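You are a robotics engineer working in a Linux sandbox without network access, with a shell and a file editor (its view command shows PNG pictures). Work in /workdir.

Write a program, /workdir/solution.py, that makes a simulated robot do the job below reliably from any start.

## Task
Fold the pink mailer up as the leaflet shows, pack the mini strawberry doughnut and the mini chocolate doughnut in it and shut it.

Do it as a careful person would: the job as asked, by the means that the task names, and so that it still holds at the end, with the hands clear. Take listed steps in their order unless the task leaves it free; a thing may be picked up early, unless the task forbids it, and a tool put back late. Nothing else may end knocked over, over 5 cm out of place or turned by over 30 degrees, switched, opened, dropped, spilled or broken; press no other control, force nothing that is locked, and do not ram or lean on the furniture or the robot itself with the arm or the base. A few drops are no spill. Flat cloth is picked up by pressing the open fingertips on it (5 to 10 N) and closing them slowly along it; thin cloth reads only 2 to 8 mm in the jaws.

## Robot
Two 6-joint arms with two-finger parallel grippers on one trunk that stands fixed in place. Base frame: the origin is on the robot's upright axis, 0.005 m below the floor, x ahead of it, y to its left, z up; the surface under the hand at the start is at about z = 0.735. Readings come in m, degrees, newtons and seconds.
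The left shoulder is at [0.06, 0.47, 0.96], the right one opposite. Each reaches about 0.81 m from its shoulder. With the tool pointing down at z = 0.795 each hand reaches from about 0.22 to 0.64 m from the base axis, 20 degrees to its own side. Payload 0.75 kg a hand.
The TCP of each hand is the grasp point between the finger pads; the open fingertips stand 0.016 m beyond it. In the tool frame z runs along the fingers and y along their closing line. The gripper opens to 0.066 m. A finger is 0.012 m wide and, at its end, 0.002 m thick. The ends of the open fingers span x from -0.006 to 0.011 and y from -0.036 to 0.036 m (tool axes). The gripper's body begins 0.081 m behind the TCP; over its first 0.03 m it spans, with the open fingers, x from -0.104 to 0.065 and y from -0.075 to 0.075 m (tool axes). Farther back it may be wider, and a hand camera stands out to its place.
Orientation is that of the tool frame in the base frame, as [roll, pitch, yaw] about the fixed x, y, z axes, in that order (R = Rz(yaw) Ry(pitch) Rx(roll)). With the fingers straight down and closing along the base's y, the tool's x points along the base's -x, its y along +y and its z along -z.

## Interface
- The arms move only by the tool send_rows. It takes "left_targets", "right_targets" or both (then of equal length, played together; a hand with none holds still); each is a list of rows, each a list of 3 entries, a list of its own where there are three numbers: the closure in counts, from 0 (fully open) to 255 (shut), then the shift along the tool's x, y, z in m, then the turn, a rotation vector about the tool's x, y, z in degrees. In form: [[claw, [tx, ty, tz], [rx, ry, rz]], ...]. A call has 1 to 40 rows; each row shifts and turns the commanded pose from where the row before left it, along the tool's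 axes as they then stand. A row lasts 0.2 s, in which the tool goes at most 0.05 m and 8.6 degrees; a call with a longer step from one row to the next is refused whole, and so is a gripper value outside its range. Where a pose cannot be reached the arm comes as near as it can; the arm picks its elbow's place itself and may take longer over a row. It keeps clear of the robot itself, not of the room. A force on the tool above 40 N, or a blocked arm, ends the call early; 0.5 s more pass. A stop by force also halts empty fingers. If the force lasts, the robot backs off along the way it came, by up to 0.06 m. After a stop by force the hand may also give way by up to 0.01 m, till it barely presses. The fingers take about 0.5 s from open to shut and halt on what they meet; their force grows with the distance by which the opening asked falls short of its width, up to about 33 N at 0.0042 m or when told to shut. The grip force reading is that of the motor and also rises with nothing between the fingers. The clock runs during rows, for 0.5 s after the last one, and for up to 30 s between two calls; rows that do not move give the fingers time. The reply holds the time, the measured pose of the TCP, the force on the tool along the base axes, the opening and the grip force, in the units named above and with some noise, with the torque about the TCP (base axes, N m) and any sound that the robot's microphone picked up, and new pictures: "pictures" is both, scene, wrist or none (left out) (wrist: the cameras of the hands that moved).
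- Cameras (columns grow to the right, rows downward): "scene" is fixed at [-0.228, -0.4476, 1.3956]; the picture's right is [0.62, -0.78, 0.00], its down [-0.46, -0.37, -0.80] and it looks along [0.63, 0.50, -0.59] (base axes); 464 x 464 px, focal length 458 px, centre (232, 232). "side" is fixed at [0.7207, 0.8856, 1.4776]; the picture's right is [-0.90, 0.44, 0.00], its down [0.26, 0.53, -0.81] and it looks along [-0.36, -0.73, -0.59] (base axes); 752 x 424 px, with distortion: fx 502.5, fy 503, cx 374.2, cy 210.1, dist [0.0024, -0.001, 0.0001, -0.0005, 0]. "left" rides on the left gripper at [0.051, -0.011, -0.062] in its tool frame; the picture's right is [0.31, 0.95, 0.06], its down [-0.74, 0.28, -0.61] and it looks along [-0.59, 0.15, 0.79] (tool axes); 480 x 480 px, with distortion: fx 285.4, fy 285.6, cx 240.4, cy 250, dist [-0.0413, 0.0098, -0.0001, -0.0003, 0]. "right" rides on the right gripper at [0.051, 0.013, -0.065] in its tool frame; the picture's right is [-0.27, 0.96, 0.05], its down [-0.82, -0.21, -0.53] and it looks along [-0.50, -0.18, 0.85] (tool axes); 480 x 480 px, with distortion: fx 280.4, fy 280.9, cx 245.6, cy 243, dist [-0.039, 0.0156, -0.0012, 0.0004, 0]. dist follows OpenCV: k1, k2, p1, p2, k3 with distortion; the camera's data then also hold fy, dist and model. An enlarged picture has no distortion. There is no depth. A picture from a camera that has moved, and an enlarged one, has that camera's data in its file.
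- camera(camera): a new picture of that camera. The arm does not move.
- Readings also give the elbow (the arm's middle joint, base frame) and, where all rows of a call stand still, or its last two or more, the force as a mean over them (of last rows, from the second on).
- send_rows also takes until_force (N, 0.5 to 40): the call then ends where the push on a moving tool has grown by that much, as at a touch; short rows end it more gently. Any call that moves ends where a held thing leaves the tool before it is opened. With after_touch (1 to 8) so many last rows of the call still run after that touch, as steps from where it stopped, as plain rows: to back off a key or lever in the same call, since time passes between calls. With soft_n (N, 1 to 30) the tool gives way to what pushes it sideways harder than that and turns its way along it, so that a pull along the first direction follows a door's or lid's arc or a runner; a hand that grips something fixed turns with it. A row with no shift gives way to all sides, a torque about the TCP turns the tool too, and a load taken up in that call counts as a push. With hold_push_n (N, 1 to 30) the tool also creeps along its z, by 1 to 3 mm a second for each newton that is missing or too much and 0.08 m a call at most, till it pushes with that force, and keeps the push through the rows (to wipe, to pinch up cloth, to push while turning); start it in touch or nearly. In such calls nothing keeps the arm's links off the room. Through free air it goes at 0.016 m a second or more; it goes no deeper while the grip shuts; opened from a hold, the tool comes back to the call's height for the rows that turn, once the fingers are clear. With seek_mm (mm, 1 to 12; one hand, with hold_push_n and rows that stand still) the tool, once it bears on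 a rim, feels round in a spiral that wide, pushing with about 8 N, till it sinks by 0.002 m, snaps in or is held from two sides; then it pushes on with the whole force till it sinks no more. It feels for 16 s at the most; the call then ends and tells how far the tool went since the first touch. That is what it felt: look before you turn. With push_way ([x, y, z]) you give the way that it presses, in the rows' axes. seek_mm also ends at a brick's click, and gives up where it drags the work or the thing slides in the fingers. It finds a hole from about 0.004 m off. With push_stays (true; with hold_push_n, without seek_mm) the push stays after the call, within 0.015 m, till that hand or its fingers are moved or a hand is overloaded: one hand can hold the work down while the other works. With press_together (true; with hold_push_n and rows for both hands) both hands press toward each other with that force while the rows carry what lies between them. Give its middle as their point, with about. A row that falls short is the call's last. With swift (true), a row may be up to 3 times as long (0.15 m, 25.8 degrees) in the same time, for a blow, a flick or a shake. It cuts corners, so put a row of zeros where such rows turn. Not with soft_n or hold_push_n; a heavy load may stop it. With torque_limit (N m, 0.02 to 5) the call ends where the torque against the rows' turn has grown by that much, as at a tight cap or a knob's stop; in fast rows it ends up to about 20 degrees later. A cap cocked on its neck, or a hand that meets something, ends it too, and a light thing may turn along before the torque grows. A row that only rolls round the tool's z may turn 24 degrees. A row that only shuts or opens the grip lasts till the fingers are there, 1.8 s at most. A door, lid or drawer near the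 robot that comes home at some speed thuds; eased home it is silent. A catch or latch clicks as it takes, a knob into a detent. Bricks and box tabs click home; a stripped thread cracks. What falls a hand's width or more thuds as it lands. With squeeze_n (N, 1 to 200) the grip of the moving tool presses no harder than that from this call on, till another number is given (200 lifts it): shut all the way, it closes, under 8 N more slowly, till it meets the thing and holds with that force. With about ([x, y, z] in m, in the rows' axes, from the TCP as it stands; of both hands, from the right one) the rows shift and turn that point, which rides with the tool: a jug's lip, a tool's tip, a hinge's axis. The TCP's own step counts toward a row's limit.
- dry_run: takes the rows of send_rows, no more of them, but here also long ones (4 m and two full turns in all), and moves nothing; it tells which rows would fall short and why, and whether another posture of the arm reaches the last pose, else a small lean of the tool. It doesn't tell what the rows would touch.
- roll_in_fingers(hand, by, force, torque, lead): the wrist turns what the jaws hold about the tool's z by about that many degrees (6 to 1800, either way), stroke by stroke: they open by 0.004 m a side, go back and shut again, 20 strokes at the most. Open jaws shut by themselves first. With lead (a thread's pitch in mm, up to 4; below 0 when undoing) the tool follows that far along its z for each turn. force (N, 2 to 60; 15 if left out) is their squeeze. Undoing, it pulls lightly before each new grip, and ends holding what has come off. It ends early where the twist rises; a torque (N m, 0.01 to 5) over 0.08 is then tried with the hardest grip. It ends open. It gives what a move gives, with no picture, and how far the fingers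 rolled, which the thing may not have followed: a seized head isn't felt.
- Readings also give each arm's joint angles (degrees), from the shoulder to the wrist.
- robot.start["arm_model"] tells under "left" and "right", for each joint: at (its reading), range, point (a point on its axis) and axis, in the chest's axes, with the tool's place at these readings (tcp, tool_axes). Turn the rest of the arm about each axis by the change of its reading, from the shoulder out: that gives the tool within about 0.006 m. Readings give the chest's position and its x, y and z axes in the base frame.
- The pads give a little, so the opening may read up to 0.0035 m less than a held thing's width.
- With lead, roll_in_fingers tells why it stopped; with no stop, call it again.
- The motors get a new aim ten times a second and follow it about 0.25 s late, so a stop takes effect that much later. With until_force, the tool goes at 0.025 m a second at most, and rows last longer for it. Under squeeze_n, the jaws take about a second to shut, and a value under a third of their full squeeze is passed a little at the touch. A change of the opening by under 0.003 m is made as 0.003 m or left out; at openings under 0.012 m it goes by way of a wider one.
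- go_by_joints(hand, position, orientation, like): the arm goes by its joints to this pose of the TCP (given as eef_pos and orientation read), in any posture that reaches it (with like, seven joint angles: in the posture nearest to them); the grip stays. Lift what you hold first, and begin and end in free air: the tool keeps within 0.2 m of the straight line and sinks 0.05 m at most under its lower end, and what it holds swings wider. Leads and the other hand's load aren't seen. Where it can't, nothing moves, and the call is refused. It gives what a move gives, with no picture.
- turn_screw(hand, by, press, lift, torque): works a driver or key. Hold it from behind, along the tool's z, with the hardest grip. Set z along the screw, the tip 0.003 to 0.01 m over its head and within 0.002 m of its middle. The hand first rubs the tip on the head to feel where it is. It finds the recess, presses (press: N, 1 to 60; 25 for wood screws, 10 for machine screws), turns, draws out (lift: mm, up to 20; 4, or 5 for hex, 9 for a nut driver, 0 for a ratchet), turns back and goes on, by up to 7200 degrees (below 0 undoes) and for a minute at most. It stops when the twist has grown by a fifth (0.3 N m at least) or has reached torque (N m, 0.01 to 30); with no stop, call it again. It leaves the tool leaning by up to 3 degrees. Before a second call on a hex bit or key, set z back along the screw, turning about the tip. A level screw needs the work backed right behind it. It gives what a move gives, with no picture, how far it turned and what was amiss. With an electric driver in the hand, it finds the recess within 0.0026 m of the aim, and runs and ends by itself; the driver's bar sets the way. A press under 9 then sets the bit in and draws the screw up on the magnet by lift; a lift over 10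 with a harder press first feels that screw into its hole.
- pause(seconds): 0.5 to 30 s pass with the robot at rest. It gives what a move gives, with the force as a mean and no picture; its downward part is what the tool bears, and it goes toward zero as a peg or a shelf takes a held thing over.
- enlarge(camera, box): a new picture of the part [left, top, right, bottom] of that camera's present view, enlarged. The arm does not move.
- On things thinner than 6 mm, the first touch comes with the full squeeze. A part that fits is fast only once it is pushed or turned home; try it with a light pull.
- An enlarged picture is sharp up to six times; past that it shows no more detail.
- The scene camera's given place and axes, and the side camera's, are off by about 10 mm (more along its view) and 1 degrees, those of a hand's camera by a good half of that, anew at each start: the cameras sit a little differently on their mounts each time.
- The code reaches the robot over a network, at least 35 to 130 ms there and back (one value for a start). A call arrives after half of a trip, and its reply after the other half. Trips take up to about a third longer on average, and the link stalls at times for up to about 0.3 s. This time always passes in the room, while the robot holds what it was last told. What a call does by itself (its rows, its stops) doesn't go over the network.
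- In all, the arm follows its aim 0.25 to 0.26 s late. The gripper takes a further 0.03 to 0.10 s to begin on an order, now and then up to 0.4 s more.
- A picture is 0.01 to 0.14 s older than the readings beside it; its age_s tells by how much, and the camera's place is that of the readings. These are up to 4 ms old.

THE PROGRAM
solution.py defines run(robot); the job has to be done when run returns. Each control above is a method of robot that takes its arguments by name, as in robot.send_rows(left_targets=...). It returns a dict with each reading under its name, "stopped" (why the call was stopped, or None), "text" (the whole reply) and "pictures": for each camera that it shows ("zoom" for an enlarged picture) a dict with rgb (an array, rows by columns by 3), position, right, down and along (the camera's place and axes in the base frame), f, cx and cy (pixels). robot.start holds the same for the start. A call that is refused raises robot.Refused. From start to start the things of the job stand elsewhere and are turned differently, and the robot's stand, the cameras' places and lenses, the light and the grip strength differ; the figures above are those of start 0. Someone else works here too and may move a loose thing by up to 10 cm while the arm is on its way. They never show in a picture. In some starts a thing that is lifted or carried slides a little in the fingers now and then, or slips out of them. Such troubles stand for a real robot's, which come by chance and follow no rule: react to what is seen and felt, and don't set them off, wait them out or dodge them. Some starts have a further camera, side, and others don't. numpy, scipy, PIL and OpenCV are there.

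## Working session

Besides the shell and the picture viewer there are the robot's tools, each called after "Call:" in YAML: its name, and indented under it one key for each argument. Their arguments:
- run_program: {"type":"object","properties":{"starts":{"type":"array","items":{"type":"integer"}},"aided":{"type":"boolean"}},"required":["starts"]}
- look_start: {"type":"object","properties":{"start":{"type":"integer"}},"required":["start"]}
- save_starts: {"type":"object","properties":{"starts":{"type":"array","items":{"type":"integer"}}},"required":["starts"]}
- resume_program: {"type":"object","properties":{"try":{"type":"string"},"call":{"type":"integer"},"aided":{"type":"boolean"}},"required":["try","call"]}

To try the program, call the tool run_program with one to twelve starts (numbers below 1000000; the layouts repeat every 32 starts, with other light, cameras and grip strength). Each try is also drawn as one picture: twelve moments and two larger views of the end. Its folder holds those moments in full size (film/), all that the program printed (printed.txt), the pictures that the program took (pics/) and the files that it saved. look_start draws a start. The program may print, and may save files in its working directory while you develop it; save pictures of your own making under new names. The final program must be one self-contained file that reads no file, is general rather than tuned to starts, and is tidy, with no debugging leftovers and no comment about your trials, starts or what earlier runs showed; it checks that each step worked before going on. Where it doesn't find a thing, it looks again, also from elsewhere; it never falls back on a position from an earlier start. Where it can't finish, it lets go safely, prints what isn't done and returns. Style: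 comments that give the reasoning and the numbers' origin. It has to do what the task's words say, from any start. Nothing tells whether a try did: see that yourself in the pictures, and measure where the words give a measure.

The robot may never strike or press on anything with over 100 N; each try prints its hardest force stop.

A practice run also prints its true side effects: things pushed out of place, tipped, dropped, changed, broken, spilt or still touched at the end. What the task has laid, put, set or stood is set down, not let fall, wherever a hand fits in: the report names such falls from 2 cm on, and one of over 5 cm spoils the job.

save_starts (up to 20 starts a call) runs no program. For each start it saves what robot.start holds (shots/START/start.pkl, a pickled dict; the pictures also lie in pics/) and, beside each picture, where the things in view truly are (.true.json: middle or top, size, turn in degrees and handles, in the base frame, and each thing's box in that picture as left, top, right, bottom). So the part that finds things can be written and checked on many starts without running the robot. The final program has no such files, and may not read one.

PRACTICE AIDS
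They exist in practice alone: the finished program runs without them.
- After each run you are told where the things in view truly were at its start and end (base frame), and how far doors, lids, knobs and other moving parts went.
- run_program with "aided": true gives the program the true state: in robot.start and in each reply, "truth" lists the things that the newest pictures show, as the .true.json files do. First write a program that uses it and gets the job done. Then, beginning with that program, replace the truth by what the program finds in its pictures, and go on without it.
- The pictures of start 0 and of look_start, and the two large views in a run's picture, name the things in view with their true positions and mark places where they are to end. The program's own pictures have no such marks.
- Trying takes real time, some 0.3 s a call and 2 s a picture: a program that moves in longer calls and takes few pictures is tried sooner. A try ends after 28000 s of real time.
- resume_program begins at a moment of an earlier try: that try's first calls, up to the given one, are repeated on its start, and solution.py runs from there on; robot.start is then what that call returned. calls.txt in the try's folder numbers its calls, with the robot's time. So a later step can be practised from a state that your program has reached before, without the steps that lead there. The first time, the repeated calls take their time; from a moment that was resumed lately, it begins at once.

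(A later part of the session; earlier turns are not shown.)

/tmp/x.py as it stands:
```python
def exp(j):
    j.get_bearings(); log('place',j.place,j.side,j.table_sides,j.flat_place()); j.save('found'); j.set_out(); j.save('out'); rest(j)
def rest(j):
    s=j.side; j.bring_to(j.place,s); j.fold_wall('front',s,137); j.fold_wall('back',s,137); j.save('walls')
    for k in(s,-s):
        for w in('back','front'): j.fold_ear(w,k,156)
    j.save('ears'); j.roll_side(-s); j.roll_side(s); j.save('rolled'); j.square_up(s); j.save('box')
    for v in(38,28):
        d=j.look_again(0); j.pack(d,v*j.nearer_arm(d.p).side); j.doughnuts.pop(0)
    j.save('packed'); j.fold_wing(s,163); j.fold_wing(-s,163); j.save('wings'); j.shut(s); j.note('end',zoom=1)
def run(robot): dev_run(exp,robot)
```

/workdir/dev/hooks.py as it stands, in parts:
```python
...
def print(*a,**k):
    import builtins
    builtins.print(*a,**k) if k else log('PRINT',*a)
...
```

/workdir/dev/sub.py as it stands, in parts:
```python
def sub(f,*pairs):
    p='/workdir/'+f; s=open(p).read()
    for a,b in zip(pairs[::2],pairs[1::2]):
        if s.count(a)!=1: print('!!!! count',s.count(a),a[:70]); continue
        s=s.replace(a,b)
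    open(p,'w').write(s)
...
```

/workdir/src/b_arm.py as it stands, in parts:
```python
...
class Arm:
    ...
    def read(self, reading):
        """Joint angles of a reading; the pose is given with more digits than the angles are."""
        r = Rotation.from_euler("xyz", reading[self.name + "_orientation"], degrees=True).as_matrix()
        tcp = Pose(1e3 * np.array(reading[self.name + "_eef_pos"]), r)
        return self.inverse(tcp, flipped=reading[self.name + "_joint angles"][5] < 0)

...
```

```bash
cd /workdir && cat src/f_bench.py src/h_plan.py
```

```text
# ---------------------------------------------------------------- looking and letting go

TABLE_GUESS = 735  # from the robot's description; the true height comes with the calibration
# Views of the whole table from above the leaflet's top: fingertip place, azimuth and dip, for the left hand.
SURVEY = (((300, 260, 290), 0, 90), ((300, 170, 290), -20, 108), ((330, 200, 290), -50, 90), ((330, 400, 290), -30, 90))
WIDER_SURVEY = (((380, 330, 290), 30, 90), ((250, 150, 300), -20, 90), ((420, 300, 290), -90, 90))
# Views of the blank that between them turn every joint as far as the work will.
CALIBRATION = (((0, 60, 0), -90, 100, 330), ((0, 0, 0), -40, 85, 330), ((0, 100, 0), 0, 100, 260),
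               ((60, 60, 0), -90, 85, 250, -90), ((40, 0, 0), -90, 55, 300, -90), ((30, 0, 0), -90, 65, 330),
               ((0, -80, 0), -90, 75, 260), ((0, 40, 0), -120, 75, 280), ((-30, 30, 0), -80, 60, 300, 90),
               ((-20, 20, 0), -85, 30, 380, 90), ((40, 0, 0), -95, 30, 380, -90))
# Where a free hand waits and watches, and where else it looks from when that is not enough.
WATCH = (sighting((35, 0, 50), -78, 64, 390), sighting((35, 0, 50), -55, 75, 400), sighting((35, 0, 50), -95, 52, 380))


class Bench:
    """Knows where the things are, and keeps that up to date."""

    def __init__(self, robot):
        self.rig = Rig(robot, self.things)
        self.mailer = None
        self.place = self.side = None  # where the mailer is folded, and from which side its walls are
        self.doughnuts = []  # those that still lie on the table
        self.at_work = set()  # the arms that are near the things

    def things(self):
        if not self.mailer:
            return TABLE_GUESS, np.zeros((0, 3))
        poses = list(self.mailer.panel_poses().values())
        card = [pose(np.insert(12 * np.argwhere(CHART[::12, ::12] == k) - 300, 2, 0, axis=1))
                for k, pose in enumerate(poses)]
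        rims = [pose(EDGE_POINT[EDGE_PANEL == k][::3]) for k, pose in enumerate(poses)]
        packs = [doughnut.p + turn(Z, a) @ (30, 0, 22) for doughnut in self.doughnuts for a in range(0, 360, 45)]
        return self.mailer.place[2], np.vstack(card + rims + packs)

    def hands(self, side):
        """The hand on that side of the mailer and the other one, seen as if it were the left side."""
        return [Hand(self.rig, self.rig.arms[s], self.mailer.frame, side) for s in (side, -side)]

    def hand_at(self, arm, origin):
        """A hand seen from a point of the table, along the robot's axes, as if it were the left one."""
        return Hand(self.rig, arm, lambda: Pose(origin), arm.side)

    def picture(self, arm):
        return View(arm, {**self.rig.reading, **self.rig.robot.camera(camera=arm.name)})

    def survey(self, stations):
        """Pictures of the whole table. The first station keeps the hands apart, wherever they start."""
        hands, views = [self.hand_at(arm, TABLE_GUESS * Z) for arm in self.rig.arms.values()], []
        hands.sort(key=lambda hand: hand.pose().p[1])
        for place, azimuth, dip in stations:
            for hand in hands:
                hand.travel(To(place, aim(azimuth, dip), OPEN))
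                views.append(self.picture(hand.arm))
        return views

    def find_and_calibrate(self, stations):
        """Finds the blank and the leaflet, and uses the blank's known outline to calibrate both arms."""
        overview = self.survey(stations)
        self.mailer = find_blank(overview, TABLE_GUESS)
        self.rig.leaflet = find_leaflet(self.mailer, overview)
        views = list(overview)
        for arm in self.rig.arms.values():
            hand = self.hand_at(arm, self.mailer.frame()(BLANK_MIDDLE))
            for sight in CALIBRATION:
                way, low = sighting(*sight), sight[2] < 45
                if hand.can(way, low):
                    hand.travel(way, low)
                    views.append(self.picture(arm))
            self.hand_at(arm, TABLE_GUESS * Z).travel(To(SURVEY[-1][0], aim(*SURVEY[-1][1:])))
        calibrate(self.mailer, views)
        self.rig.leaflet = find_leaflet(self.mailer, overview)
        self.rig.table_sides = find_table_sides(overview, self.rig.leaflet)
        return overview

    def watch(self, arm, station=0):
        x, y, z, _ = self.mailer.place
        hand, way = self.hand_at(arm, vec(np.clip(x, 300, 400), y, z)), WATCH[station]
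        if np.linalg.norm(hand.pose().p - way.p) > 15:
            hand.travel(way)

    def approach(self, hand, way, flipped=False):
        """Brings a hand from where it watches to the start of its work."""
        hand.travel(way, flipped)
        self.at_work.add(hand.arm)

    def withdraw(self, hand, width=None):
        """Lets go, backs out along the fingers and goes to watch."""
        hand = self.hands(hand.arm.side)[0]
        hand.move(To(force=NO_FORCE), To(width=width), dwell=0.4)
        here = hand.pose()
        out = To(here.p, here.r).back(70)
        aside = To((min(out.p[0], 60), max(out.p[1], 230), max(out.p[2], 130)), here.r)
        hand.move(out, pace=12, squeeze_n=200)
        hand.move(aside if hand.can(aside, hand.arm.now.q[4] < 0) else To(out.p + 60 * Z), pace=25)
        self.at_work.discard(hand.arm)
        self.watch(hand.arm)

    def see(self, *unsure):
        """Measures the mailer's place and creases anew; the creases named may be far from what is expected."""
        views = []
        for station in range(len(WATCH)):
            for arm in self.rig.arms.values():
                if arm not in self.at_work:
                    self.watch(arm, station)
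                    views.append(self.picture(arm))
            if refit(self.mailer, views, unsure):
                return
        raise Trouble("the mailer is not seen as it should be")

    def see_unmoved(self):
        """Makes sure that a hand has found the mailer where it was aiming."""
        before = self.mailer.place.copy()
        self.see()
        if np.linalg.norm(self.mailer.place - before) > 18:
            raise Trouble("the mailer has moved")

    def find_doughnuts(self, count, overview=None):
        """The doughnuts that lie on the table."""
        if not count:
            return []
        for stations in (SURVEY, WIDER_SURVEY + SURVEY):
            spots = doughnut_spots(self.mailer, overview or self.survey(stations), self.rig.leaflet)
            found, overview = [], None
            for spot in spots[:count + 2]:
                doughnut = self.look_at_doughnut(spot)
                self.watch(self.nearer_arm(spot))
                if doughnut and all(np.linalg.norm(doughnut.p - other.p) > 40 for other in found):
                    found.append(doughnut)
                if len(found) == count:
                    return found
        raise Trouble("a doughnut is not found")

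    def nearer_arm(self, point):
        return self.rig.arms[1 if point[1] > np.clip(self.mailer.place[1], -30, 30) else -1]

    def look_at_doughnut(self, near):
        """Measures a doughnut from two sides; the hand stays above it."""
        hand, views = self.hand_at(self.nearer_arm(near), near), []
        for azimuth, dip in ((-20, 95), (-80, 95), (-20, 70), (-60, 70), (-40, 55)):
            way = sighting((0, 0, 16), azimuth, dip, 215)
            if len(views) < 2 and hand.can(way):
                hand.travel(way)
                views.append(self.picture(hand.arm))
        return measure_doughnut(views, near) if views else None

    def doughnut_under(self, hand, near):
        return measure_doughnut([self.picture(hand.arm)], near)

    def look_inside(self):
        """The doughnuts that lie in the open box."""
        hand, found = self.hands(1 if self.mailer.place[1] > 0 else -1)[0], []
        self.approach(hand, sighting((-5, 0, 18), -90, 100, 230, lean=16))
        view = self.picture(hand.arm)
        self.at_work.discard(hand.arm)
        self.watch(hand.arm)
        for v in (30, -30):
            doughnut = measure_doughnut([view], self.mailer.frame()((0, v, CARD)))
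            if doughnut and all(np.linalg.norm(doughnut.p - other.p) > 40 for other in found):
                found.append(doughnut)
        return found


# ---------------------------------------------------------------- the order of the work

WORK_X = (354, 360, 366)  # from here on the hands clear the robot's plate, by how the arms err
# The hands' farthest points toward the leaflet, in the mailer's frame, when the walls are worked from the left.
ELBOW_ROOM = np.array([(221, 146, 70), (270, 275, 140), (229, 276, 101), (230, 368, 160), (197, 400, 125),
                       (163, -380, 156), (166, -271, 55), (168, -334, 125)], float)
NEAR_PLATE = scoop("front", 10), scoop("front", 30), wall_grip("front", 68)
BLANK_DISTANCE = cv2.distanceTransform(np.pad(CHART < 0, 100, constant_values=1).astype(np.uint8), cv2.DIST_L2, 5)


def near_blank(points, places, gap):
    """Whether points are that near the flat blank at any of the places."""
    return np.any([sample(BLANK_DISTANCE, frame_at(place).inverse()(points)[:, 1::-1] + 400, outside=1e3) < gap
                   for place in places], axis=0)


def widened(test, points):
    """The test for points that may be 9 mm off, as a doughnut is when it has been put down."""
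    return np.any([test(points + 9 * way) for way in (X, -X, Y, -Y)], axis=0)


class Plan(Job):
    """Chooses where to work, and goes through the steps, each until it is seen to be done."""

    def __init__(self, robot):
        super().__init__(robot)
        self.packed = []

    def achieve(self, what, done, act, *arguments, tries=3):
        for _ in range(tries):
            if done():
                return
            try:
                act(*arguments)
            except Trouble as trouble:
                print("Trying again:", trouble)
                self.let_go()
                self.see(*[name for name, angle in self.mailer.angles.items() if angle > 10])
        if not done():
            raise Trouble("it is not so that " + what)

    def fold(self, name, least, act, *arguments):
        self.achieve(f"the crease {name} is folded", lambda: self.mailer.angles[name] > least, act, *arguments)

    def let_go(self):
        """Frees the hands, last the one that holds the work down; a doughnut is lowered first."""
        for arm in sorted(self.at_work, key=lambda arm: np.linalg.norm(arm.now.force)):
            hand = self.hands(arm.side)[0]
            holds, arm.loaded = arm.loaded and hand.width() > 40, False
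            if holds:
                hand.shift((8 - hand.pose().p[2]) * Z, pace=5)
            self.withdraw(hand, np.clip(hand.width() + 10, 25, OPEN) if hand.width() > 0.8 else None)

    # ------------------------------------------------------------ making room

    def get_bearings(self):
        for stations in (SURVEY, SURVEY, WIDER_SURVEY + SURVEY):
            try:
                self.doughnuts = self.find_doughnuts(2, self.find_and_calibrate(stations))
                return
            except Trouble as trouble:
                print("Looking again:", trouble)
        raise Trouble("the things of the job are not found")

    def choose_place(self):
        """Keeps the hands off leaflet and plate, and moves the blank and the doughnuts no more than that needs."""
        def cost(choice):
            self.place, self.side = choice
            room = leaflet_gap(self.rig.leaflet, frame_at(self.place)(ELBOW_ROOM * (1, self.side, 1))).min()
            parking = sum(min(self.parking(d, self.in_the_way)[1], default=1000) for d in self.doughnuts)
            hand = Hand(self.rig, self.rig.arms[self.side], lambda: frame_at(self.place), self.side)
            cramped = sum(not hand.can(way.moved(-spare * X), True) for way in NEAR_PLATE for spare in (-4, 0, 3))
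            brink = self.rig.on_table(self.place[:3] + [215 * Y, -215 * Y]).min()
            return (40 * max(20 - room, 0) + 80 * cramped + 5 * max(45 - brink, 0)
                    + parking + abs(self.place[1] - y) + self.place[1]**2 / 60)

        _, y, z, _ = self.mailer.place
        places = [vec(*xy, z, 0) for xy in product(WORK_X, range(-45, 46, 15))]
        self.place, self.side = min(product(places, (1, -1)), key=cost)

    def flat_place(self):
        """The work place, drawn back as far as the flat lid needs to stay off the leaflet."""
        place = self.place.copy()
        place[0] = np.clip(self.mailer.place[0], 260, 310)
        while place[0] > 230 and leaflet_gap(self.rig.leaflet, frame_at(place)(EDGE_POINT)).min() < 15:
            place[0] -= 5
        return place

    def lies_at(self, place, slack):
        return bool(np.all(np.abs(self.mailer.place - place) < slack * vec(8, 20, 1, 3)))

    def in_the_way(self, points):
        """Whether a doughnut there would be met by the blank or a low hand: their swept areas, widened by 35 mm."""
        def within(place, u_to, v_from, v_to):
            u, v, _ = frame_at(place).inverse()(points).T
            return (u < u_to) & (self.side * v > v_from) & (self.side * v < v_to)

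        met = within(self.place, 65, -420, 420) | within(self.place, 122, -348, 348) | within(self.place, 208, 40, 262)
        if self.mailer.angles["back"] < 25:
            flat = self.flat_place()
            met |= near_blank(points, [flat], 35) | within(flat, 170, 0, 312)
        return met

    def parking(self, doughnut, blocked):
        """The free spots of the table, and for each a cost: the way there, and more if it is far out or needed later."""
        spots = table_grid((440, 0, doughnut.p[2]), (180, 520), 10).reshape(-1, 3)
        far = np.linalg.norm((spots - self.nearer_arm(doughnut.p).shoulder)[:, :2], axis=1)
        free = (self.rig.on_table(spots) > 45) & (leaflet_gap(self.rig.leaflet, spots) > 42)
        free &= ~widened(blocked, spots) & (far < 700)
        for other in self.doughnuts:
            free &= (np.linalg.norm(spots - other.p, axis=1) > 100) | (other is doughnut)
        cost = np.linalg.norm(spots - doughnut.p, axis=1) + 2 * np.maximum(far - 570, 0)
        return spots[free], (cost + 300 * widened(self.in_the_way, spots))[free]

    def look_again(self, index):
        """Takes a doughnut off the list and gives it as it lies now; it may have been moved."""
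        doughnut = self.look_at_doughnut(self.doughnuts.pop(index).p)
        if not doughnut:
            raise Trouble("a doughnut is not where it was")
        return doughnut

    def one_is_lost(self):
        return len(self.doughnuts) + len(self.packed) != 2

    def move_doughnut(self, doughnut, spots, costs):
        self.put_aside(doughnut, spots[np.argsort(costs)[:60]])
        self.doughnuts.append(self.look_again(-1))
        self.watch(self.nearer_arm(self.doughnuts[-1].p))

    def clear_the_way(self, blocked):
        def troublesome():
            return [i for i, doughnut in enumerate(self.doughnuts) if blocked(doughnut.p[None])[0]]

        def move_one():
            if self.one_is_lost():
                self.doughnuts = self.find_doughnuts(2)
            else:
                doughnut = self.look_again(troublesome()[0])
                self.move_doughnut(doughnut, *self.parking(doughnut, blocked))

        self.achieve("the doughnuts are out of the way", lambda: not (self.one_is_lost() or troublesome()),
                     move_one, tries=9)

    def set_out(self):
        def slide():
            sweep = np.linspace(self.mailer.place, flat, 8)
            self.clear_the_way(lambda points: near_blank(points, sweep, 35))
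            self.see_unmoved()
            self.slide_to(flat)

        self.see()
        self.choose_place()
        flat = self.flat_place()
        self.achieve("the blank lies square before the robot", lambda: self.lies_at(flat, 2), slide, tries=5)
        self.clear_the_way(self.in_the_way)
        self.see()

    # ------------------------------------------------------------ the leaflet's steps

    def raise_walls(self):
        self.achieve("the blank is at the work place", lambda: self.mailer.angles["back"] > 43 and self.lies_at(self.place, 1),
                     self.bring_to, self.place, self.side, 101, tries=4)
        self.fold("front", 66, self.fold_wall, "front", self.side, 137)
        self.fold("back", 58, self.fold_wall, "back", self.side, 137)

    def fold_ears(self):
        for side, wall in product((self.side, -self.side), ("back", "front")):
            self.fold((wall + " ear", side), 80, self.fold_ear, wall, side, 156)

    def roll_sides(self):
        angles = self.mailer.angles
        for side in (-self.side, self.side):
            self.achieve("a side wall is locked",
                         lambda: angles["outer", side] > 72 and angles["top", side] + angles["inner", side] > 160,
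                         self.roll_side, side)

    def finish_box(self):
        self.let_go()
        self.see()
        pushes = iter((7, 10, 13))
        self.fold("back", 84, lambda: self.square_up(self.side, next(pushes)))
        self.seat_tabs(self.side)

    def pack_doughnuts(self):
        def pack_one():
            if self.one_is_lost():
                self.packed = self.look_inside()
                self.doughnuts = self.find_doughnuts(2 - len(self.packed))
                return
            doughnut = self.look_again(0)
            side = self.nearer_arm(doughnut.p).side
            # The two lie 66 mm apart, so that a finger fits between them, and leave room for the lid's wings.
            taken = [self.mailer.frame().inverse()(other.p)[1] for other in self.packed]
            if self.pack(doughnut, np.clip(taken[0] - np.copysign(66, taken[0]), -42, 42) if taken else 37 * side):
                self.packed = self.look_inside()
            else:
                spots, _ = self.parking(doughnut, lambda points: np.linalg.norm(points - self.place[:3], axis=1) < 210)
                self.move_doughnut(doughnut, spots, np.linalg.norm(spots - self.mailer.frame()((60, 270 * side, 0)), axis=1))

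        self.achieve("both doughnuts are in the box", lambda: len(self.packed) == 2, pack_one, tries=10)

    def fold_wings(self):
        for side in (self.side, -self.side):
            self.fold(("wing", side), 89, self.fold_wing, side, 163)

    def close(self):
        self.fold("flap", 45, self.fold_flap, self.side)
        self.fold("lid", 78, self.shut_lid, self.side)


def run(robot):
    plan = Plan(robot)
    steps = [("finding the things", plan.get_bearings), ("making room", plan.set_out),
             ("raising the walls", plan.raise_walls), ("folding the ears", plan.fold_ears),
             ("rolling the side walls", plan.roll_sides), ("squaring the box", plan.finish_box),
             ("packing the doughnuts", plan.pack_doughnuts), ("folding the wings", plan.fold_wings),
             ("shutting the lid", plan.close)]
    try:
        while steps:
            steps[0][1]()
            del steps[0]
    except Trouble as trouble:
        print(f"Stopped: {trouble}. Not done: {', '.join(name for name, _ in steps)}.")
        with suppress(Trouble):
            plan.let_go()
```

```bash
cd /workdir && cat src/g_job.py; cat dev/x.py dev/mk dev/lg dev/ev.py
```

```text
# ---------------------------------------------------------------- the job
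# Every move is written for the mailer's left side: "near" is the hand on that side, "far" the other.

WALL_SENSE = {"back": 1, "front": -1}
HOLDS = ((-20, -30, aim(90, 55, -90)), (-20, -10, aim(90, 75, -90, -20)), (-20, -10, aim(115, 80, -90, -22)),
         (-10, 10, aim(65, 85, -90, -22)), (-20, -35, aim(70, 45, -90)))


def wall_grip(wall, angle, press=2.0):
    """A grip on a wall from the side, over its flat ear, with the hand 28 degrees up in the wall's plane."""
    sense, fold = WALL_SENSE[wall], crease(wall, angle)
    return To(fold((sense * (FLOOR_U + 58), 76.5 + 2.5 * sense, CARD / 2)),
              fold.r @ aim(-90 - 28 * sense, 0, -90 * sense), 0, -press * Z)


def scoop(wall, angle, v=88, z=0):
    """The lower finger of the open hand under a wall; the hand rolls with the wall as far as the table lets it."""
    sense, fold = WALL_SENSE[wall], crease(wall, angle)
    azimuth = -90 if wall == "back" else np.interp(angle, (0, 30, 68), (-117, -115, -90))
    r = aim(azimuth, np.interp(angle, (0, 45, 90), (28, 20, 22)), sense * (0.65 * angle - 90))
    return To(fold((sense * (FLOOR_U + 55), v, z)), r, OPEN, fold.r @ Z * min(angle / 8, 2.6), sense)


def over_ear(wall):
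    return To((WALL_SENSE[wall] * 80, 150, 70), aim(-90, 85, -90), 30, finger=1)


def floor_hold(far, wall):
    """Where the shut fingertips press the floor while a wall is raised."""
    for u, v, r in HOLDS if wall == "back" else [(0, -10, aim(90, 70, -90))]:
        way = To(vec(u, v, CARD + 5 * abs(r[2, 0]) + 1.5 * abs(r[2, 1])), r, 0)
        if all(far.can(way.moved(z * Z)) for z in range(-8, 91, 14)):
            return way
    raise Trouble("there is no room to hold the blank down")


def sliding_track(hand, places):
    """Waypoints on one spot of the blank, on the hand's own side, as the blank goes through the places."""
    turns = aim(-70, 75, -90), aim(-75, 55, -90), aim(-90, 85, -90, -22), aim(-110, 70, -90, -22)
    for (u, v), r in product(((20, 190), (20, 130), (80, 110), (165, 105)), turns):
        track = [To(hand.from_base(frame_at(place) * Pose((u, hand.arm.side * v, CARD + 1))).p, r, 0) for place in places]
        if all(hand.can(way) and hand.can(way.back(90)) for way in track):
            return track
    raise Trouble("the blank is out of reach")


def fits_round(hand, way):
    """Whether the open hand can come down round a doughnut to this waypoint."""
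    way = way._replace(width=OPEN)
    return all(hand.can(way.moved(z * Z)) for z in (0, 66)) and all(hand.gap(way.moved(z * Z)) > 6 for z in (18, 66))


def lid_pose(back, lid):
    return crease("back", back) * crease("lid", lid)


class Job(Bench):

    def grip(self, hand, way, what):
        """Shuts the jaws on the card; they read 1.7 mm or more on it and 0 beside it."""
        hand.move(way, dwell=0.8)
        if hand.width() < 0.8:
            raise Trouble(f"the grip on the {what} missed")

    def slide_to(self, place):
        """Slides the flat blank over the table under two fingertips, far enough apart to turn it."""
        start = self.mailer.place
        places = np.linspace(start, place, 2 + int(np.abs(place - start) @ (1, 1, 0, 2.5) / 6))
        hands = [self.hand_at(arm, vec(0, 0, place[2])) for arm in self.rig.arms.values()]
        tracks = [sliding_track(hand, places) for hand in hands]
        for hand, (first, *_) in zip(hands, tracks):
            self.approach(hand, first.moved(70 * Z))
            hand.move(first.moved(12 * Z), pace=15)
            hand.move(first, To(force=-5 * Z), pace=3)
        self.rig.play({hand.arm: hand.path(track, pace=30) for hand, track in zip(hands, tracks)})
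        self.note('slid', *hands)
        self.mailer.place = place.copy()
        for hand in hands:
            hand.shift(20 * Z)
        for hand in hands:
            self.withdraw(hand)
        self.see()

    # ------------------------------------------------------------ front and back wall

    def hold_floor(self, far, wall):
        way = floor_hold(far, wall)
        self.approach(far, way.moved(85 * Z))
        far.move(way.moved(15 * Z), pace=15)
        far.move(way, To(force=-14 * Z), pace=3)
        self.see_unmoved()

    def lift_ear(self, near, wall, push):
        """Presses a pad on the ear's edge and takes it up by friction; it springs back to about 20 degrees."""
        start, edge = over_ear(wall), vec(WALL_SENSE[wall] * 80, EAR_END, 0)
        bite, arc = edge - 2 * Y, [crease((wall + " ear", 1), angle) for angle in range(7, 64, 7)]
        self.approach(near, start)
        near.move(start._replace(p=edge + (0, 8, 8)))
        near.move(To(edge + 5 * Y, force=-2 * Z, finger=1), To(edge + Y, finger=1),
                  To(bite, force=(0, -push, -2), finger=1), To(), To(),
                  *[To(fold(bite), force=fold.r @ Y * -push, finger=1) for fold in arc], pace=12)
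        near.shift((0, 25, 12))
        self.withdraw(near)

    def scoop_wall(self, wall, side):
        """Raises a flat wall: a finger slides under its lifted ear, takes the wall up, and the jaws shut on it."""
        near, far = self.hands(side)
        ear = wall + " ear", side
        self.hold_floor(far, wall)
        for push in (5, 6.5, 8):
            if self.mailer.angles[ear] < 12:
                self.lift_ear(near, wall, push)
                self.mailer.angles[ear] = 18
                self.see(ear)
        if self.mailer.angles[ear] < 12:
            raise Trouble(f"the {wall} wall's ear does not come up")
        self.approach(near, scoop(wall, 0, 145, 40).back(70), flipped=True)
        near.move(scoop(wall, 0, 145, 15), pace=15)
        near.move(scoop(wall, 0, 142, 6), scoop(wall, 0, 93, 2.5), *[scoop(wall, a) for a in (10, 20, 30)], pace=4.5)
        grip, top = wall_grip(wall, 68), scoop(wall, 68)
        near.move(scoop(wall, 45), scoop(wall, 58), *[top._replace(p=grip.p, r=grip.r, width=w) for w in (OPEN, 8)])
        self.mailer.angles.update({wall: 68, ear: 0})
        self.grip(near, grip, wall + " wall")
        self.note('gripped', near, far)
        far.shift(20 * Z)
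        self.withdraw(far)
        self.note('free', near)

    def take_wall(self, wall, side):
        """Ends with the near hand gripping the wall."""
        near, angle = self.hands(side)[0], self.mailer.angles[wall]
        if angle < 25:
            self.scoop_wall(wall, side)
        else:
            grip = wall_grip(wall, max(angle, 50))
            self.approach(near, grip.back(110, 60), flipped=True)
            near.move(grip.back(0, 60))
            self.grip(near, grip, wall + " wall")
        return near

    def turn_wall(self, near, wall, angle, press=2.0, dwell=0.0):
        start, self.mailer.angles[wall] = max(self.mailer.angles[wall], 50), angle
        near.move(*[wall_grip(wall, a, p) for a, p in np.linspace((start, 2), (angle, press), 9)[1:]], dwell=dwell)

    def bring_to(self, place, side, peak):
        """Raises the back wall and drags the blank by it.

        The wall is left at about 50 degrees: steeper, the lid is in the hand's way at the front wall,
        and below 40 its weight tips the blank over.
        """
        near = self.take_wall("back", side)
        self.turn_wall(near, "back", peak)
        self.note('up', near)
        for self.mailer.place in np.linspace(self.mailer.place, place, 4)[1:]:
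            near.move(wall_grip("back", peak))
        self.note('dragged', near)
        self.turn_wall(near, "back", 54, press=0)
        self.note('down', near)
        self.withdraw(near, 40)
        self.see("back")

    def fold_wall(self, wall, side, peak):
        """A crease keeps a little over half of its fold, and more the longer it is held."""
        near = self.take_wall(wall, side)
        self.turn_wall(near, wall, peak, dwell=6)
        self.note('peak', near)
        self.turn_wall(near, wall, 80 if wall == "front" else 64, press=0)
        self.note('down', near)
        self.withdraw(near, 40)
        self.see(wall)

    # ------------------------------------------------------------ ears and side walls

    def hold_front(self, side, across=False):
        """The far hand sets the front wall upright, brings the box back to its place by it and presses it down.

        It grips at its own end of the wall, lying lower once it has to pass a folded wing, or `across` at the other.
        """
        def grip(angle):
            return To(crease("front", angle)((-FLOOR_U - height, v, CARD / 2)), aim(90, dip, 0, 2), 0)

        beside = (58, -44, 44) if self.mailer.angles["wing", -side] > 45 else (52, -48, 55)
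        height, v, dip = (54, 60, 62) if across else beside
        near, far = self.hands(side)
        if far.arm in self.at_work:
            return
        if near.arm in self.at_work:
            self.withdraw(near, 40)
            self.see()
        way = grip(self.mailer.angles["front"])
        self.approach(far, way.back(110, 36))
        far.move(way.back(0, 36), grip(88).back(0, 24), pace=12)
        self.grip(far, grip(88), "front wall")
        self.mailer.angles["front"] = 88
        self.mailer.place = self.place.copy()
        far.move(grip(88), To(force=-10 * Z), pace=3)
        self.see_unmoved()

    def push_round(self, near, pusher, peak):
        """Folds a standing ear or wing with the shut fingertips; pusher(angle, push) gives their pose."""
        near.move(pusher(0, 0), *[pusher(angle, 1) for angle in np.linspace(10, peak, 13)], pace=6, dwell=5)
        near.move(*[pusher(angle, push) for angle, push in np.linspace((peak, 1), (90, 0), 5)])
        self.withdraw(near)

    def fold_ear(self, wall, side, peak):
        def pusher(angle, push, reach=35, gap=0):
            fold = crease(wall, self.mailer.angles[wall]) * crease((wall + " ear", 1), angle)
            return To(fold((sense * (FLOOR_U + 14), EAR_V + reach, -tip_radius(angle) - gap)),
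                      aim(-90 + sense * max(5 + angle / 10, -13 * sense), 38, -90 * sense), 0, fold.r @ Z * 1.6 * push)

        near, sense = self.hands(side)[0], WALL_SENSE[wall]
        self.hold_front(side)
        outside = pusher(0, 0, 70, 12)
        self.approach(near, outside.moved((0, 70, 70)), flipped=True)
        near.move(outside, pusher(0, 0, 50, 10), pusher(0, 0, 35, 8), pace=15)
        self.mailer.angles[wall + " ear", side] = 90
        self.push_round(near, pusher, peak)
        self.see((wall + " ear", side), "back")

    def roll_side(self, side):
        """Stands a side wall up, rolls it over the ears and drives its tab into the slot."""
        def under(outer, roll, along, dip, width, push):
            top = min(0.85 * roll, 105)
            fold = crease(("outer", 1), outer) * crease(("top", 1), top) * crease(("inner", 1), roll - top)
            return To(fold((-10, INNER_V + along, -1)), aim(-90, dip, -90, 5), width, fold.r @ Z * push, -1)

        near, far = self.hands(side)
        self.hold_front(side)
        # The holding hand tips the box by 5 degrees, so that the fingertips get under the flap's end.
        self.approach(near, To((-10, 262, 110), aim(-90, 48, -90), 0))
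        near.move(To((-10, 258, 20)), pace=20)
        held = far.pose()
        tipped = Pose((0, -FLOOR_V, 6), turn(X, 5)) * Pose(FLOOR_V * Y) * held
        far.move(To(force=NO_FORCE), To(tipped.p, tipped.r), pace=3)
        near.move(To((-10, 255, 4)), To((-10, 218, 4)))
        far.move(To(held.p, held.r), To(force=-10 * Z), pace=3)
        # One finger pushes the flap up and over while the other passes above it, into the box.
        near.move(*[under(*pose) for pose in (
            (20, 10, 42, 35, 0, 0), (45, 14, 40, 25, 0, 0), (70, 16, 40, 20, 66, 1), (90, 20, 40, 20, 66, 1),
            (90, 45, 40, 25, 66, 2), (90, 70, 40, 35, 66, 2), (90, 95, 40, 45, 64, 2))])
        near.move(*[under(*pose) for pose in (
            (90, 112, 42, 55, 58, 2), (90, 130, 46, 68, 50, 2), (90, 145, 52, 82, 44, 2), (90, 156, 60, 92, 38, 2))],
                  pace=4)
        self.note('rolled', near)
        # The double wall is pinched at its foot; tilting the pinch shears the inner wall down into the slot.
        near.move(To((-10, 95, 12), aim(-90, 92, -90, 5), 34, NO_FORCE, 1), pace=3)
        near.move(*[To((-10, 95, 13), width=width, finger=1) for width in (28, 24, 20, 16, 12, 9)], dwell=0.4)
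        near.move(To(width=0), dwell=1)
        self.note('pinch', near)
        near.move(To(r=aim(-90, 104, -90, 5), force=-6 * Z), dwell=1)
        self.note('tilt', near)
        near.move(To(r=aim(-90, 92, -90, 5), width=26, force=NO_FORCE), dwell=0.6)
        near.shift(-20 * near.pose().r[:, 2])
        self.mailer.angles.update({("outer", side): 88, ("top", side): 82, ("inner", side): 99})
        self.withdraw(near)
        self.see(("outer", side), ("inner", side))

    def press_strip(self, side, seat=False):
        """Presses on a side wall's top with both fingertips.

        On its inner edge that seats the tab; farther out it holds the box and leaves room for the wing.
        """
        hand, r = self.hands(side)[0], aim(-90, 25, 180)
        u, v, width = (-2, 83, 46) if seat else (-14, 87, 38)
        self.approach(hand, To((u, 150, 120), r, width))
        hand.move(To((u, v, 94)), pace=15)
        hand.move(To((u, v, 78.5)), To(force=-14 * Z), pace=3, dwell=3 * seat)
        hand.check_place()
        return hand

    def square_up(self, side, push):
        """Pushes the back wall upright, where the friction of its ears keeps it.

        At 77 degrees the ears' corners have to be forced under the side walls' tops, so
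        the far hand pushes back just as hard from right across the box.
        """
        def pusher(angle, push, gap=0):
            return To(crease("back", angle)((FLOOR_U + 60, 78, -5 - gap)), aim(-110, 22, -90), 0, push * vec(-1, 0, -0.1))

        def squeeze(angle, push):
            self.rig.play({near.arm: near.path([pusher(angle, push)] + 8 * [To()], 20),
                           far.arm: far.path([To(force=(push, 0, -10))], 20)})

        near, far = self.hands(side)
        self.hold_front(side, across=True)
        start = self.mailer.angles["back"]
        outside = pusher(start, 0, 8)
        self.approach(near, outside.moved((34, 85, 52)), flipped=True)
        near.move(outside, pace=15)
        near.move(pusher(start, 0), pusher(78, 1.5), pace=4)
        for stage in ((79, push / 2), (81, push), (90, push), (90, 2)):
            squeeze(*stage)
            self.note('squared', near, far)
        self.mailer.angles["back"] = 88
        near.shift(10 * X)
        self.withdraw(near)
        self.withdraw(far, 40)
        self.see("back")

    def seat_tabs(self, side):
        """Presses both side walls' tops level."""
        near, far = self.hands(side)
        self.press_strip(side, seat=True)
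        self.see()
        self.press_strip(-side, seat=True)
        self.note('seated', near, far)
        self.mailer.angles.update({(name, s): 90 for name in ("outer", "top", "inner") for s in (1, -1)})
        for hand in (far, near):
            hand.shift(20 * Z)
            self.withdraw(hand)
        self.see()

    # ------------------------------------------------------------ doughnuts

    def grasps(self, doughnut, leans):
        """Hands and orientations for taking a doughnut by two flat sides of its pack, the best first."""
        own = self.nearer_arm(doughnut.p)
        grasps = ((self.hand_at(arm, doughnut.p),
                   turn(Z, (arm.side * doughnut.yaw + 45) % 90 + quarter + askew) @ aim(-90, 90, 90, lean))
                  for arm, lean, askew, quarter in product((own, self.rig.arms[-own.side]), leans, (0, 10, -10),
                                                           (-45, 45, 135, 225)))
        return [(hand, r) for hand, r in grasps if fits_round(hand, To(4 * Z, r))]

    def pick(self, doughnut, hand, r):
        """Takes a doughnut, more lightly than the 7 N that dent it."""
        self.approach(hand, To(70 * Z, r, OPEN))
        seen = self.doughnut_under(hand, doughnut.p)
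        if not seen or np.linalg.norm(seen.p - doughnut.p) > 8:
            raise Trouble("a doughnut has been moved")
        hand.move(To(4 * Z), pace=6)
        hand.move(To(width=0), dwell=2, squeeze_n=4.5)
        self.note('picked', hand)
        hand.arm.loaded = True
        self.check_held(hand)

    def check_held(self, hand):
        """The pack is 51 mm wide between its flat sides, and 65 mm or more between its corners."""
        if not 40 < hand.width() < 59:
            raise Trouble("a doughnut has been missed or has slipped")

    def set_down(self, hand):
        self.check_held(hand)
        hand.arm.loaded = False
        self.withdraw(hand, min(OPEN, hand.width() + 9))

    def carry(self, doughnut, choices):
        """Takes a doughnut 14 mm over the table by the first of the choices (hand, grasp, goal) that has a free way."""
        for hand, r, goal in islice(choices, 8):
            lane = hand.lane(To(18 * Z, r), goal)
            if lane:
                self.pick(doughnut, hand, r)
                hand.move(lane[0], pace=5)
                hand.move(*lane[1:], pace=13)
                self.check_held(hand)
                return hand
        return None

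    def put_aside(self, doughnut, spots):
        """Brings a doughnut to the first of the spots that a hand can bring it to."""
        grasps = self.grasps(doughnut, (0, 15, -15, 28, -28, 40, -40))
        choices = ((hand, r, To(hand.from_base(Pose(spot)).p + 18 * Z, turn(Z, yaw) @ r))
                   for spot, (hand, r), yaw in product(spots, grasps, (0, 30, -30, 60, -60)))
        hand = self.carry(doughnut, ((hand, r, way) for hand, r, way in choices if fits_round(hand, way.moved(-14 * Z))))
        if not hand:
            raise Trouble("there is no room within reach to put a doughnut aside")
        hand.shift(-14 * Z, pace=5)
        self.check_held(hand)
        tip = hand.arm.tip(hand.arm.now.q)
        self.doughnuts.append(Doughnut(tip.p - 4 * Z, np.degrees(np.arctan2(tip.r[1, 1], tip.r[0, 1]))))
        self.set_down(hand)

    def pack(self, doughnut, v):
        """Lays a doughnut in the box, if a hand can bring it there as it lies.

        The hand leans off the lid, and toward the middle as far as its tapering fingers need.
        """
        def beside_box(hand):
            pose = hand.from_base(self.hands(hand.arm.side)[0].to_base(vec(-15, 155, 18), aim(-90, 90, 90, 15)))
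            return To(pose.p, pose.r)

        hand = self.carry(doughnut, ((hand, r, beside_box(hand)) for hand, r in self.grasps(doughnut, [15])))
        if not hand:
            return False
        hand, v = self.hands(hand.arm.side)[0], hand.arm.side * v
        tilt = 0.8 * (v - np.clip(v, -24, 24))
        hand.move(To((-15, 135, 88)), To((-15, 100, 88)), To((-1, v, 88), aim(-90, 90 + tilt, 90, 15)), pace=12)
        hand.move(To((-1, v, CARD + 4 + 0.35 * abs(tilt))), pace=6)
        self.note('in', hand)
        self.set_down(hand)
        self.see()
        return True

    # ------------------------------------------------------------ lid

    def fold_wing(self, side, peak):
        def pusher(angle, push, reach=42, gap=0):
            fold = lid * crease(("wing", 1), angle)
            return To(fold((168, WING_V + reach, -tip_radius(angle) - gap)), aim(-85 + angle / 10, 15, -90), 0,
                      fold.r @ Z * 1.7 * push)

        near, far = self.hands(side)
        angles = self.mailer.angles
        # The far hand grips across the crease between lid and flap, which makes the two one stiff board.
        lid = lid_pose(angles["back"], angles["lid"])
        grip = To(lid((197, -60, CARD / 2)), lid.r @ aim(140, 0, 90), 0)
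        self.approach(far, grip.back(110, 40), flipped=True)
        far.move(grip.back(0, 40), pace=12)
        self.grip(far, grip._replace(force=-4 * Z), "lid")
        self.see_unmoved()
        lid = lid_pose(angles["back"], angles["lid"])
        self.approach(near, pusher(0, 0, 130, 14))
        near.move(pusher(0, 0, 70, 12), pusher(0, 0, 42, 10), pace=15)
        angles["wing", side] = 95
        self.push_round(near, pusher, peak)
        self.withdraw(far, 40)
        self.see(("wing", side))

    def fold_flap(self, side):
        """Turns the tuck flap by its edge as far as the finger has room before the wing."""
        def clamp(lid, flap):
            fold = lid_pose(angles["back"], lid) * crease("flap", flap)
            return To(fold((FLAP_U + 28, 70, CARD / 2)), fold.r @ aim(-80, 0, 90), 0)

        near, far = self.hands(side)
        self.hold_front(side)
        angles = self.mailer.angles
        start, peak, rest = (angles["lid"], angles["flap"]), (6, 104), (3, 62)
        self.approach(near, clamp(*start).back(120, 40))
        near.move(clamp(*start).back(0, 40), pace=12)
        self.grip(near, clamp(*start), "tuck flap")
        near.move(*[clamp(*stage) for stage in np.linspace(start, peak, 8)[1:]], dwell=5)
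        self.note('flap', near, far)
        near.move(*[clamp(*stage) for stage in np.linspace(peak, rest, 4)[1:]])
        angles["lid"], angles["flap"] = rest
        self.withdraw(near, 20)
        self.withdraw(far, 30)
        self.see("flap")

    def shut_lid(self, side):
        """Pinches lid and flap together from outside, leads the flap into the box and presses the lid home.

        The flap passes the front wall from 111 degrees on, and meets the edges of the wings at 115.
        """
        def pinch(lid, flap, tighter=0, push=0, gap=0):
            fold = lid_pose(angles["back"], lid)
            on_lid, on_flap = fold((FLAP_U - 31, 15, 0)), (fold * crease("flap", flap))((FLAP_U + 31, 15, 0))
            r = (fold * crease("flap", flap / 2)).r @ aim(-90, -35)
            return To((on_lid + on_flap) / 2 + (5 + gap) * r[:, 0], r, np.linalg.norm(on_flap - on_lid) - tighter,
                      -push * Z)

        def lead(*stages, **options):
            near.move(*[pinch(*stage) for pair in zip(stages, stages[1:]) for stage in np.linspace(*pair, 7)[1:]],
                      **options)
            angles.update(lid=stages[-1][0], flap=90)
            self.note('lead', near, zoom=[('scene',)])

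        near, angles = self.hands(side)[0], self.mailer.angles
        start = angles["lid"], angles["flap"], 0, 0
        self.approach(near, pinch(*start, gap=15).moved((0, 40, 50)))
        near.move(pinch(*start, gap=12), pace=15)
        bent, folded, tucked, shut = (18, 75, 0, 3), (25, 115, 6, 3), (62, 115, 6, 3), (91, 30, 0, 8)
        near.move(pinch(*start), pace=4)
        lead(start, bent, folded, squeeze_n=10, dwell=1)
        lead(folded, tucked)
        near.check_place()
        lead(tucked, (64, 85, 0, 3), (78, 45, 0, 4))
        lead((78, 45, 0, 4), shut, dwell=6)
        near.shift(25 * Z)
        self.withdraw(near)
        self.see("lid", "flap")


def tip_radius(angle):
    """From the middle of the shut fingertips to a panel that has turned about them: they are 10 by 2.6 mm."""
    return 5 * abs(np.cos(np.radians(angle))) + 1.3 * np.sin(np.radians(angle))
CHAIN=dict(found='get_bearings',out='set_out',walls='raise_walls',ears='fold_ears',rolls='roll_sides',box='finish_box',packed='pack_doughnuts',wings='fold_wings',end='close')
def chain(robot,state=None,until='end'):
    def exp(j):
        K=list(CHAIN)
        for k in K[K.index(state.split('/')[1])+1 if state else 0:K.index(until)+1]: getattr(j,CHAIN[k])(); j.save(k)
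        j.note('end',zoom=1)
    dev_run(exp,robot,state)
#!/bin/sh
# stdin = experiment; builds solution.py with dev hooks
cd /workdir; cat src/[a-y]_*.py dev/hooks.py - > solution.py; python3 -c "import ast;ast.parse(open('solution.py').read())"
#!/bin/sh
# dev/lg RUN START : compact log
sed 's/  */ /g; s/\[ /[/g; s/ \]/]/g; s/\. / /g; s/\.\]/]/g; s/Trying again: //; s/achieve:[0-9]* < //g' /workdir/runs/$1_start$2/log.txt
exec(open('/workdir/dev/env.py').read())
import collections,multiprocessing as mp,os
cv2.setNumThreads(1)
def short(k): return k if isinstance(k,str) else {'front ear':'fe','back ear':'be','outer':'o','top':'t','inner':'i','wing':'w'}[k[0]]
@lru_cache(4)
def pal(d):
    D=load(sorted(glob.glob(d+'/cal_*'))[-1]); V=D['views']
    for a in D['arms'].values(): learn_palette(D['result'],[v for v in V if v.arm is a and support(D['result'],[v])>.6])
    return {k:a.palette for k,a in D['arms'].items()}
def one(f):
    D=load(f); t=D['truth']; m=D['prior']; mode=os.environ.get('M','')
    if 'p' in mode:
        for v in D['views']: v.pink=pal(os.path.dirname(f))[v.arm.side][v.colours]
    if 's' in mode: g=np.random.default_rng(int(f[-8:-4])); m.place+=(*turn(Z,g.uniform(0,360))[:2,0]*g.uniform(30,100),0,g.uniform(-8,8))
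    if 'n' in mode:
        s=D['views'][0].arm.side; A=t.angles; m.angles=dict(A); D['fresh']=list(PANELS); n=int(f[-8:-4])
        if A['front']<5: U={('front ear',s):18}
        elif A['front ear',s]<20: U={('front ear',s):90} if A['back ear',s]>50 or n%2 else {('back ear',s):90}
        elif A['outer',s]<10: U={('outer',s):88,('inner',s):99}; m.angles['top',s]=82
        elif A['back']<80: U={'back':88}
        else: U=[{('wing',s):95},{'flap':60},{'lid':91,'flap':90}][n%3]
        m.angles.update(U); D['unsure']=tuple(U); D['tag']='not_'+short(list(U)[0])+str(list(U.values())[0])
    t0=time.time(); ok=refit(m,D['views'],D['unsure'],**D['kw'])
    E=dict(zip('xyr',(m.place-t.place)[[0,1,3]])); E['1-s']=100*(1-refit.share)
    for k in list(D['unsure'])+['front','back','lid']:
        if k in D['fresh']: e=m.angles[k]-t.angles[k]; E[short(k)]=e+(m.angles['top',k[1]]-t.angles['top',k[1]] if k[0]=='inner' else 0)
    return D['tag'],f.split('/')[3][9:]+'/'+f[-8:-4].lstrip('0'),E,time.time()-t0
F=[]
for f in sorted(glob.glob('/workdir/runs/%s_start*/see_*.pkl'%sys.argv[1])):
    D=pickle.load(open(f,'rb'))
    if D['truth'] and D['tag']!='achieve' and (len(sys.argv)<3 or D['tag'] in sys.argv[2:]): F.append(f)
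R=collections.defaultdict(lambda:collections.defaultdict(list)); O=mp.Pool(2).map(one,F,4)
for tag,n,E,t in O:
    for k,v in E.items(): R[tag][k].append((abs(v),v,n))
print('time',np.mean([o[3] for o in O]).round(1),np.max([o[3] for o in O]).round(1))
for tag,E in R.items(): print(tag,len(E['x']),*['%s %.1f(%+.0f %s)'%(k,np.sqrt(np.mean([a*a for a,_,_ in v])),*max(v)[1:]) for k,v in E.items() if max(v)[0]>{'x':2,'y':2,'r':1,'1-s':33}.get(k,3.5)])
```

```bash
cd /workdir && cat dev/sub.py dev/sc.py dev/env.py && python3 - <<'E'
exec(open('dev/sub.py').read())
import inspect
print(inspect.signature(sub))
E
```

```text
def sub(f,*pairs):
    p='/workdir/'+f; s=open(p).read()
    for a,b in zip(pairs[::2],pairs[1::2]):
        if s.count(a)!=1: print('!!!! count',s.count(a),a[:70]); continue
        s=s.replace(a,b)
    open(p,'w').write(s)
def cut(f,a,b,new):
    p='/workdir/'+f; s=open(p).read(); i=s.index(a); k=s.index(b,i+1) if b else len(s); open(p,'w').write(s[:i]+new+s[k:])
exec(open('/workdir/dev/env.py').read())
# sc.py run start/call[/i] : evidence along the i-th unsure crease; zoomed picture
ims=[]
for a in sys.argv[2:]:
    s,n,i=(a+'/0').split('/')[:3]; D=load('%s_start%s/see_%04d'%(sys.argv[1],s,int(n))); m=D['prior']; refit(m,D['views'],D['unsure']); k=D['unsure'][int(i)]; v=D['views'][0]; got=m.angles[k]; t=(D['truth'] or m).angles[k]; K=list(PANELS).index(k)
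    if len(D['views'])>1 and not isinstance(k,str): v=[w for w in D['views'] if w.arm.side==k[1]][0]
    im=cv2.resize(np.clip(v.rgb*1.5,0,255).astype('u1'),None,fx=4,fy=4,interpolation=cv2.INTER_CUBIC)
    for ang,col in((got,(0,255,255)),(t,(255,255,0))):
        m.angles[k]=ang; e=expected_edges(m,v,True)
        for p,c in zip(e.pixel[e.panel==K],find_edges(v,e,2)[1][e.panel==K]): cv2.circle(im,tuple(((p+.5)*4).astype(int).tolist()),3 if c else 1,col,-1)
    c=np.clip((4*v.project(m.panel_poses()[k]([(*p,0) for p in PANELS[k].outline])).mean(0)).astype(int),200,1720); im=im[c[1]-200:c[1]+200,c[0]-200:c[0]+200].copy(); cv2.putText(im,'%s %.0f/%.0f'%(a,got,t),(5,25),0,.8,(255,255,255),2); ims.append(im)
show(ims,min(4,len(ims)),340)
import sys,glob,pickle,time,json
for f in sorted(glob.glob('/workdir/src/[a-y]_*.py')): exec(compile(open(f).read(),f,'exec'))
np.set_printoptions(suppress=True,linewidth=200,precision=2)
def draw(m,v,sc=1,inner=True):
    im=cv2.resize(np.clip(v.rgb*1.2,0,255).astype('u1'),None,fx=sc,fy=sc); e=expected_edges(m,v,inner); f=find_edges(v,e,2)[1]
    for p,k in zip(e.pixel,f): cv2.circle(im,tuple(((p+.5)*sc).astype(int).tolist()),1,(0,255,0) if k else (0,80,255),-1)
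    return im
def show(ims,cols=4,size=None,out='/workdir/pics/m.png'):
    if size: ims=[cv2.resize(i,(size,size*i.shape[0]//i.shape[1]),interpolation=cv2.INTER_AREA) for i in ims]
    ims=list(ims)+[ims[0]*0]*(-len(ims)%cols); cv2.imwrite(out,np.vstack([np.hstack(ims[i:i+cols]) for i in range(0,len(ims),cols)])[...,::-1])
def load_cal(run,verbose=False):
    D=pickle.load(open(f'/workdir/runs/{run}/cal.pkl','rb')); A={1:Arm('left',D['start']),-1:Arm('right',D['start'])}
    V={k:[View(A[s],r) for s,r in D[k]] for k in('survey','cal','nut')}; T={t['name']:t for k in V for s,r in D[k] for t in r['truth']}
    m=find_blank(V['survey'],730); M={}; S=[]
    for v in V['survey']+V['cal']:
        mm=fit(m,[v],unknowns(v.nudge,15,15,15,4,4,4),(45,35,25,15,8,4,3)); s=support(m,[v]); S.append('%d/%.0f'%(len(mm[v].panel),100*s))
        if s>.7: M.update(mm)
        v.nudge[:]=0
    calibrate(m,M)
    if verbose:
        print(run,m.place,T['pink mailer']['centre'],T['pink mailer']['foot_top_z'],*S); print(np.array([1.48*np.median(abs(misfit(m,v,e))) for v,e in M.items()]).round(1))
        for a in A.values(): print(np.degrees(a.q_error),a.base_error,a.camera_error)
    return m,V,T,A
def mk_mailer(d):
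    if d is None: return None
    m=Mailer(d['place']); m.angles=dict(d['angles']); return m
def load(path):
    D=pickle.load(open(path if path[0]=='/' else '/workdir/runs/'+path+'.pkl','rb')); A={}
    for k,a in D['arms'].items(): A[k]=Arm.__new__(Arm); A[k].__dict__.update(a,now=Step(*a['now']))
    D['arms']=A; D['raw']=D['views']; D['views']=[View(A[s],r) for s,r in D['views']]
    for k in('prior','truth','result'): D[k]=mk_mailer(D.get(k))
    return D
(f, *pairs)
```

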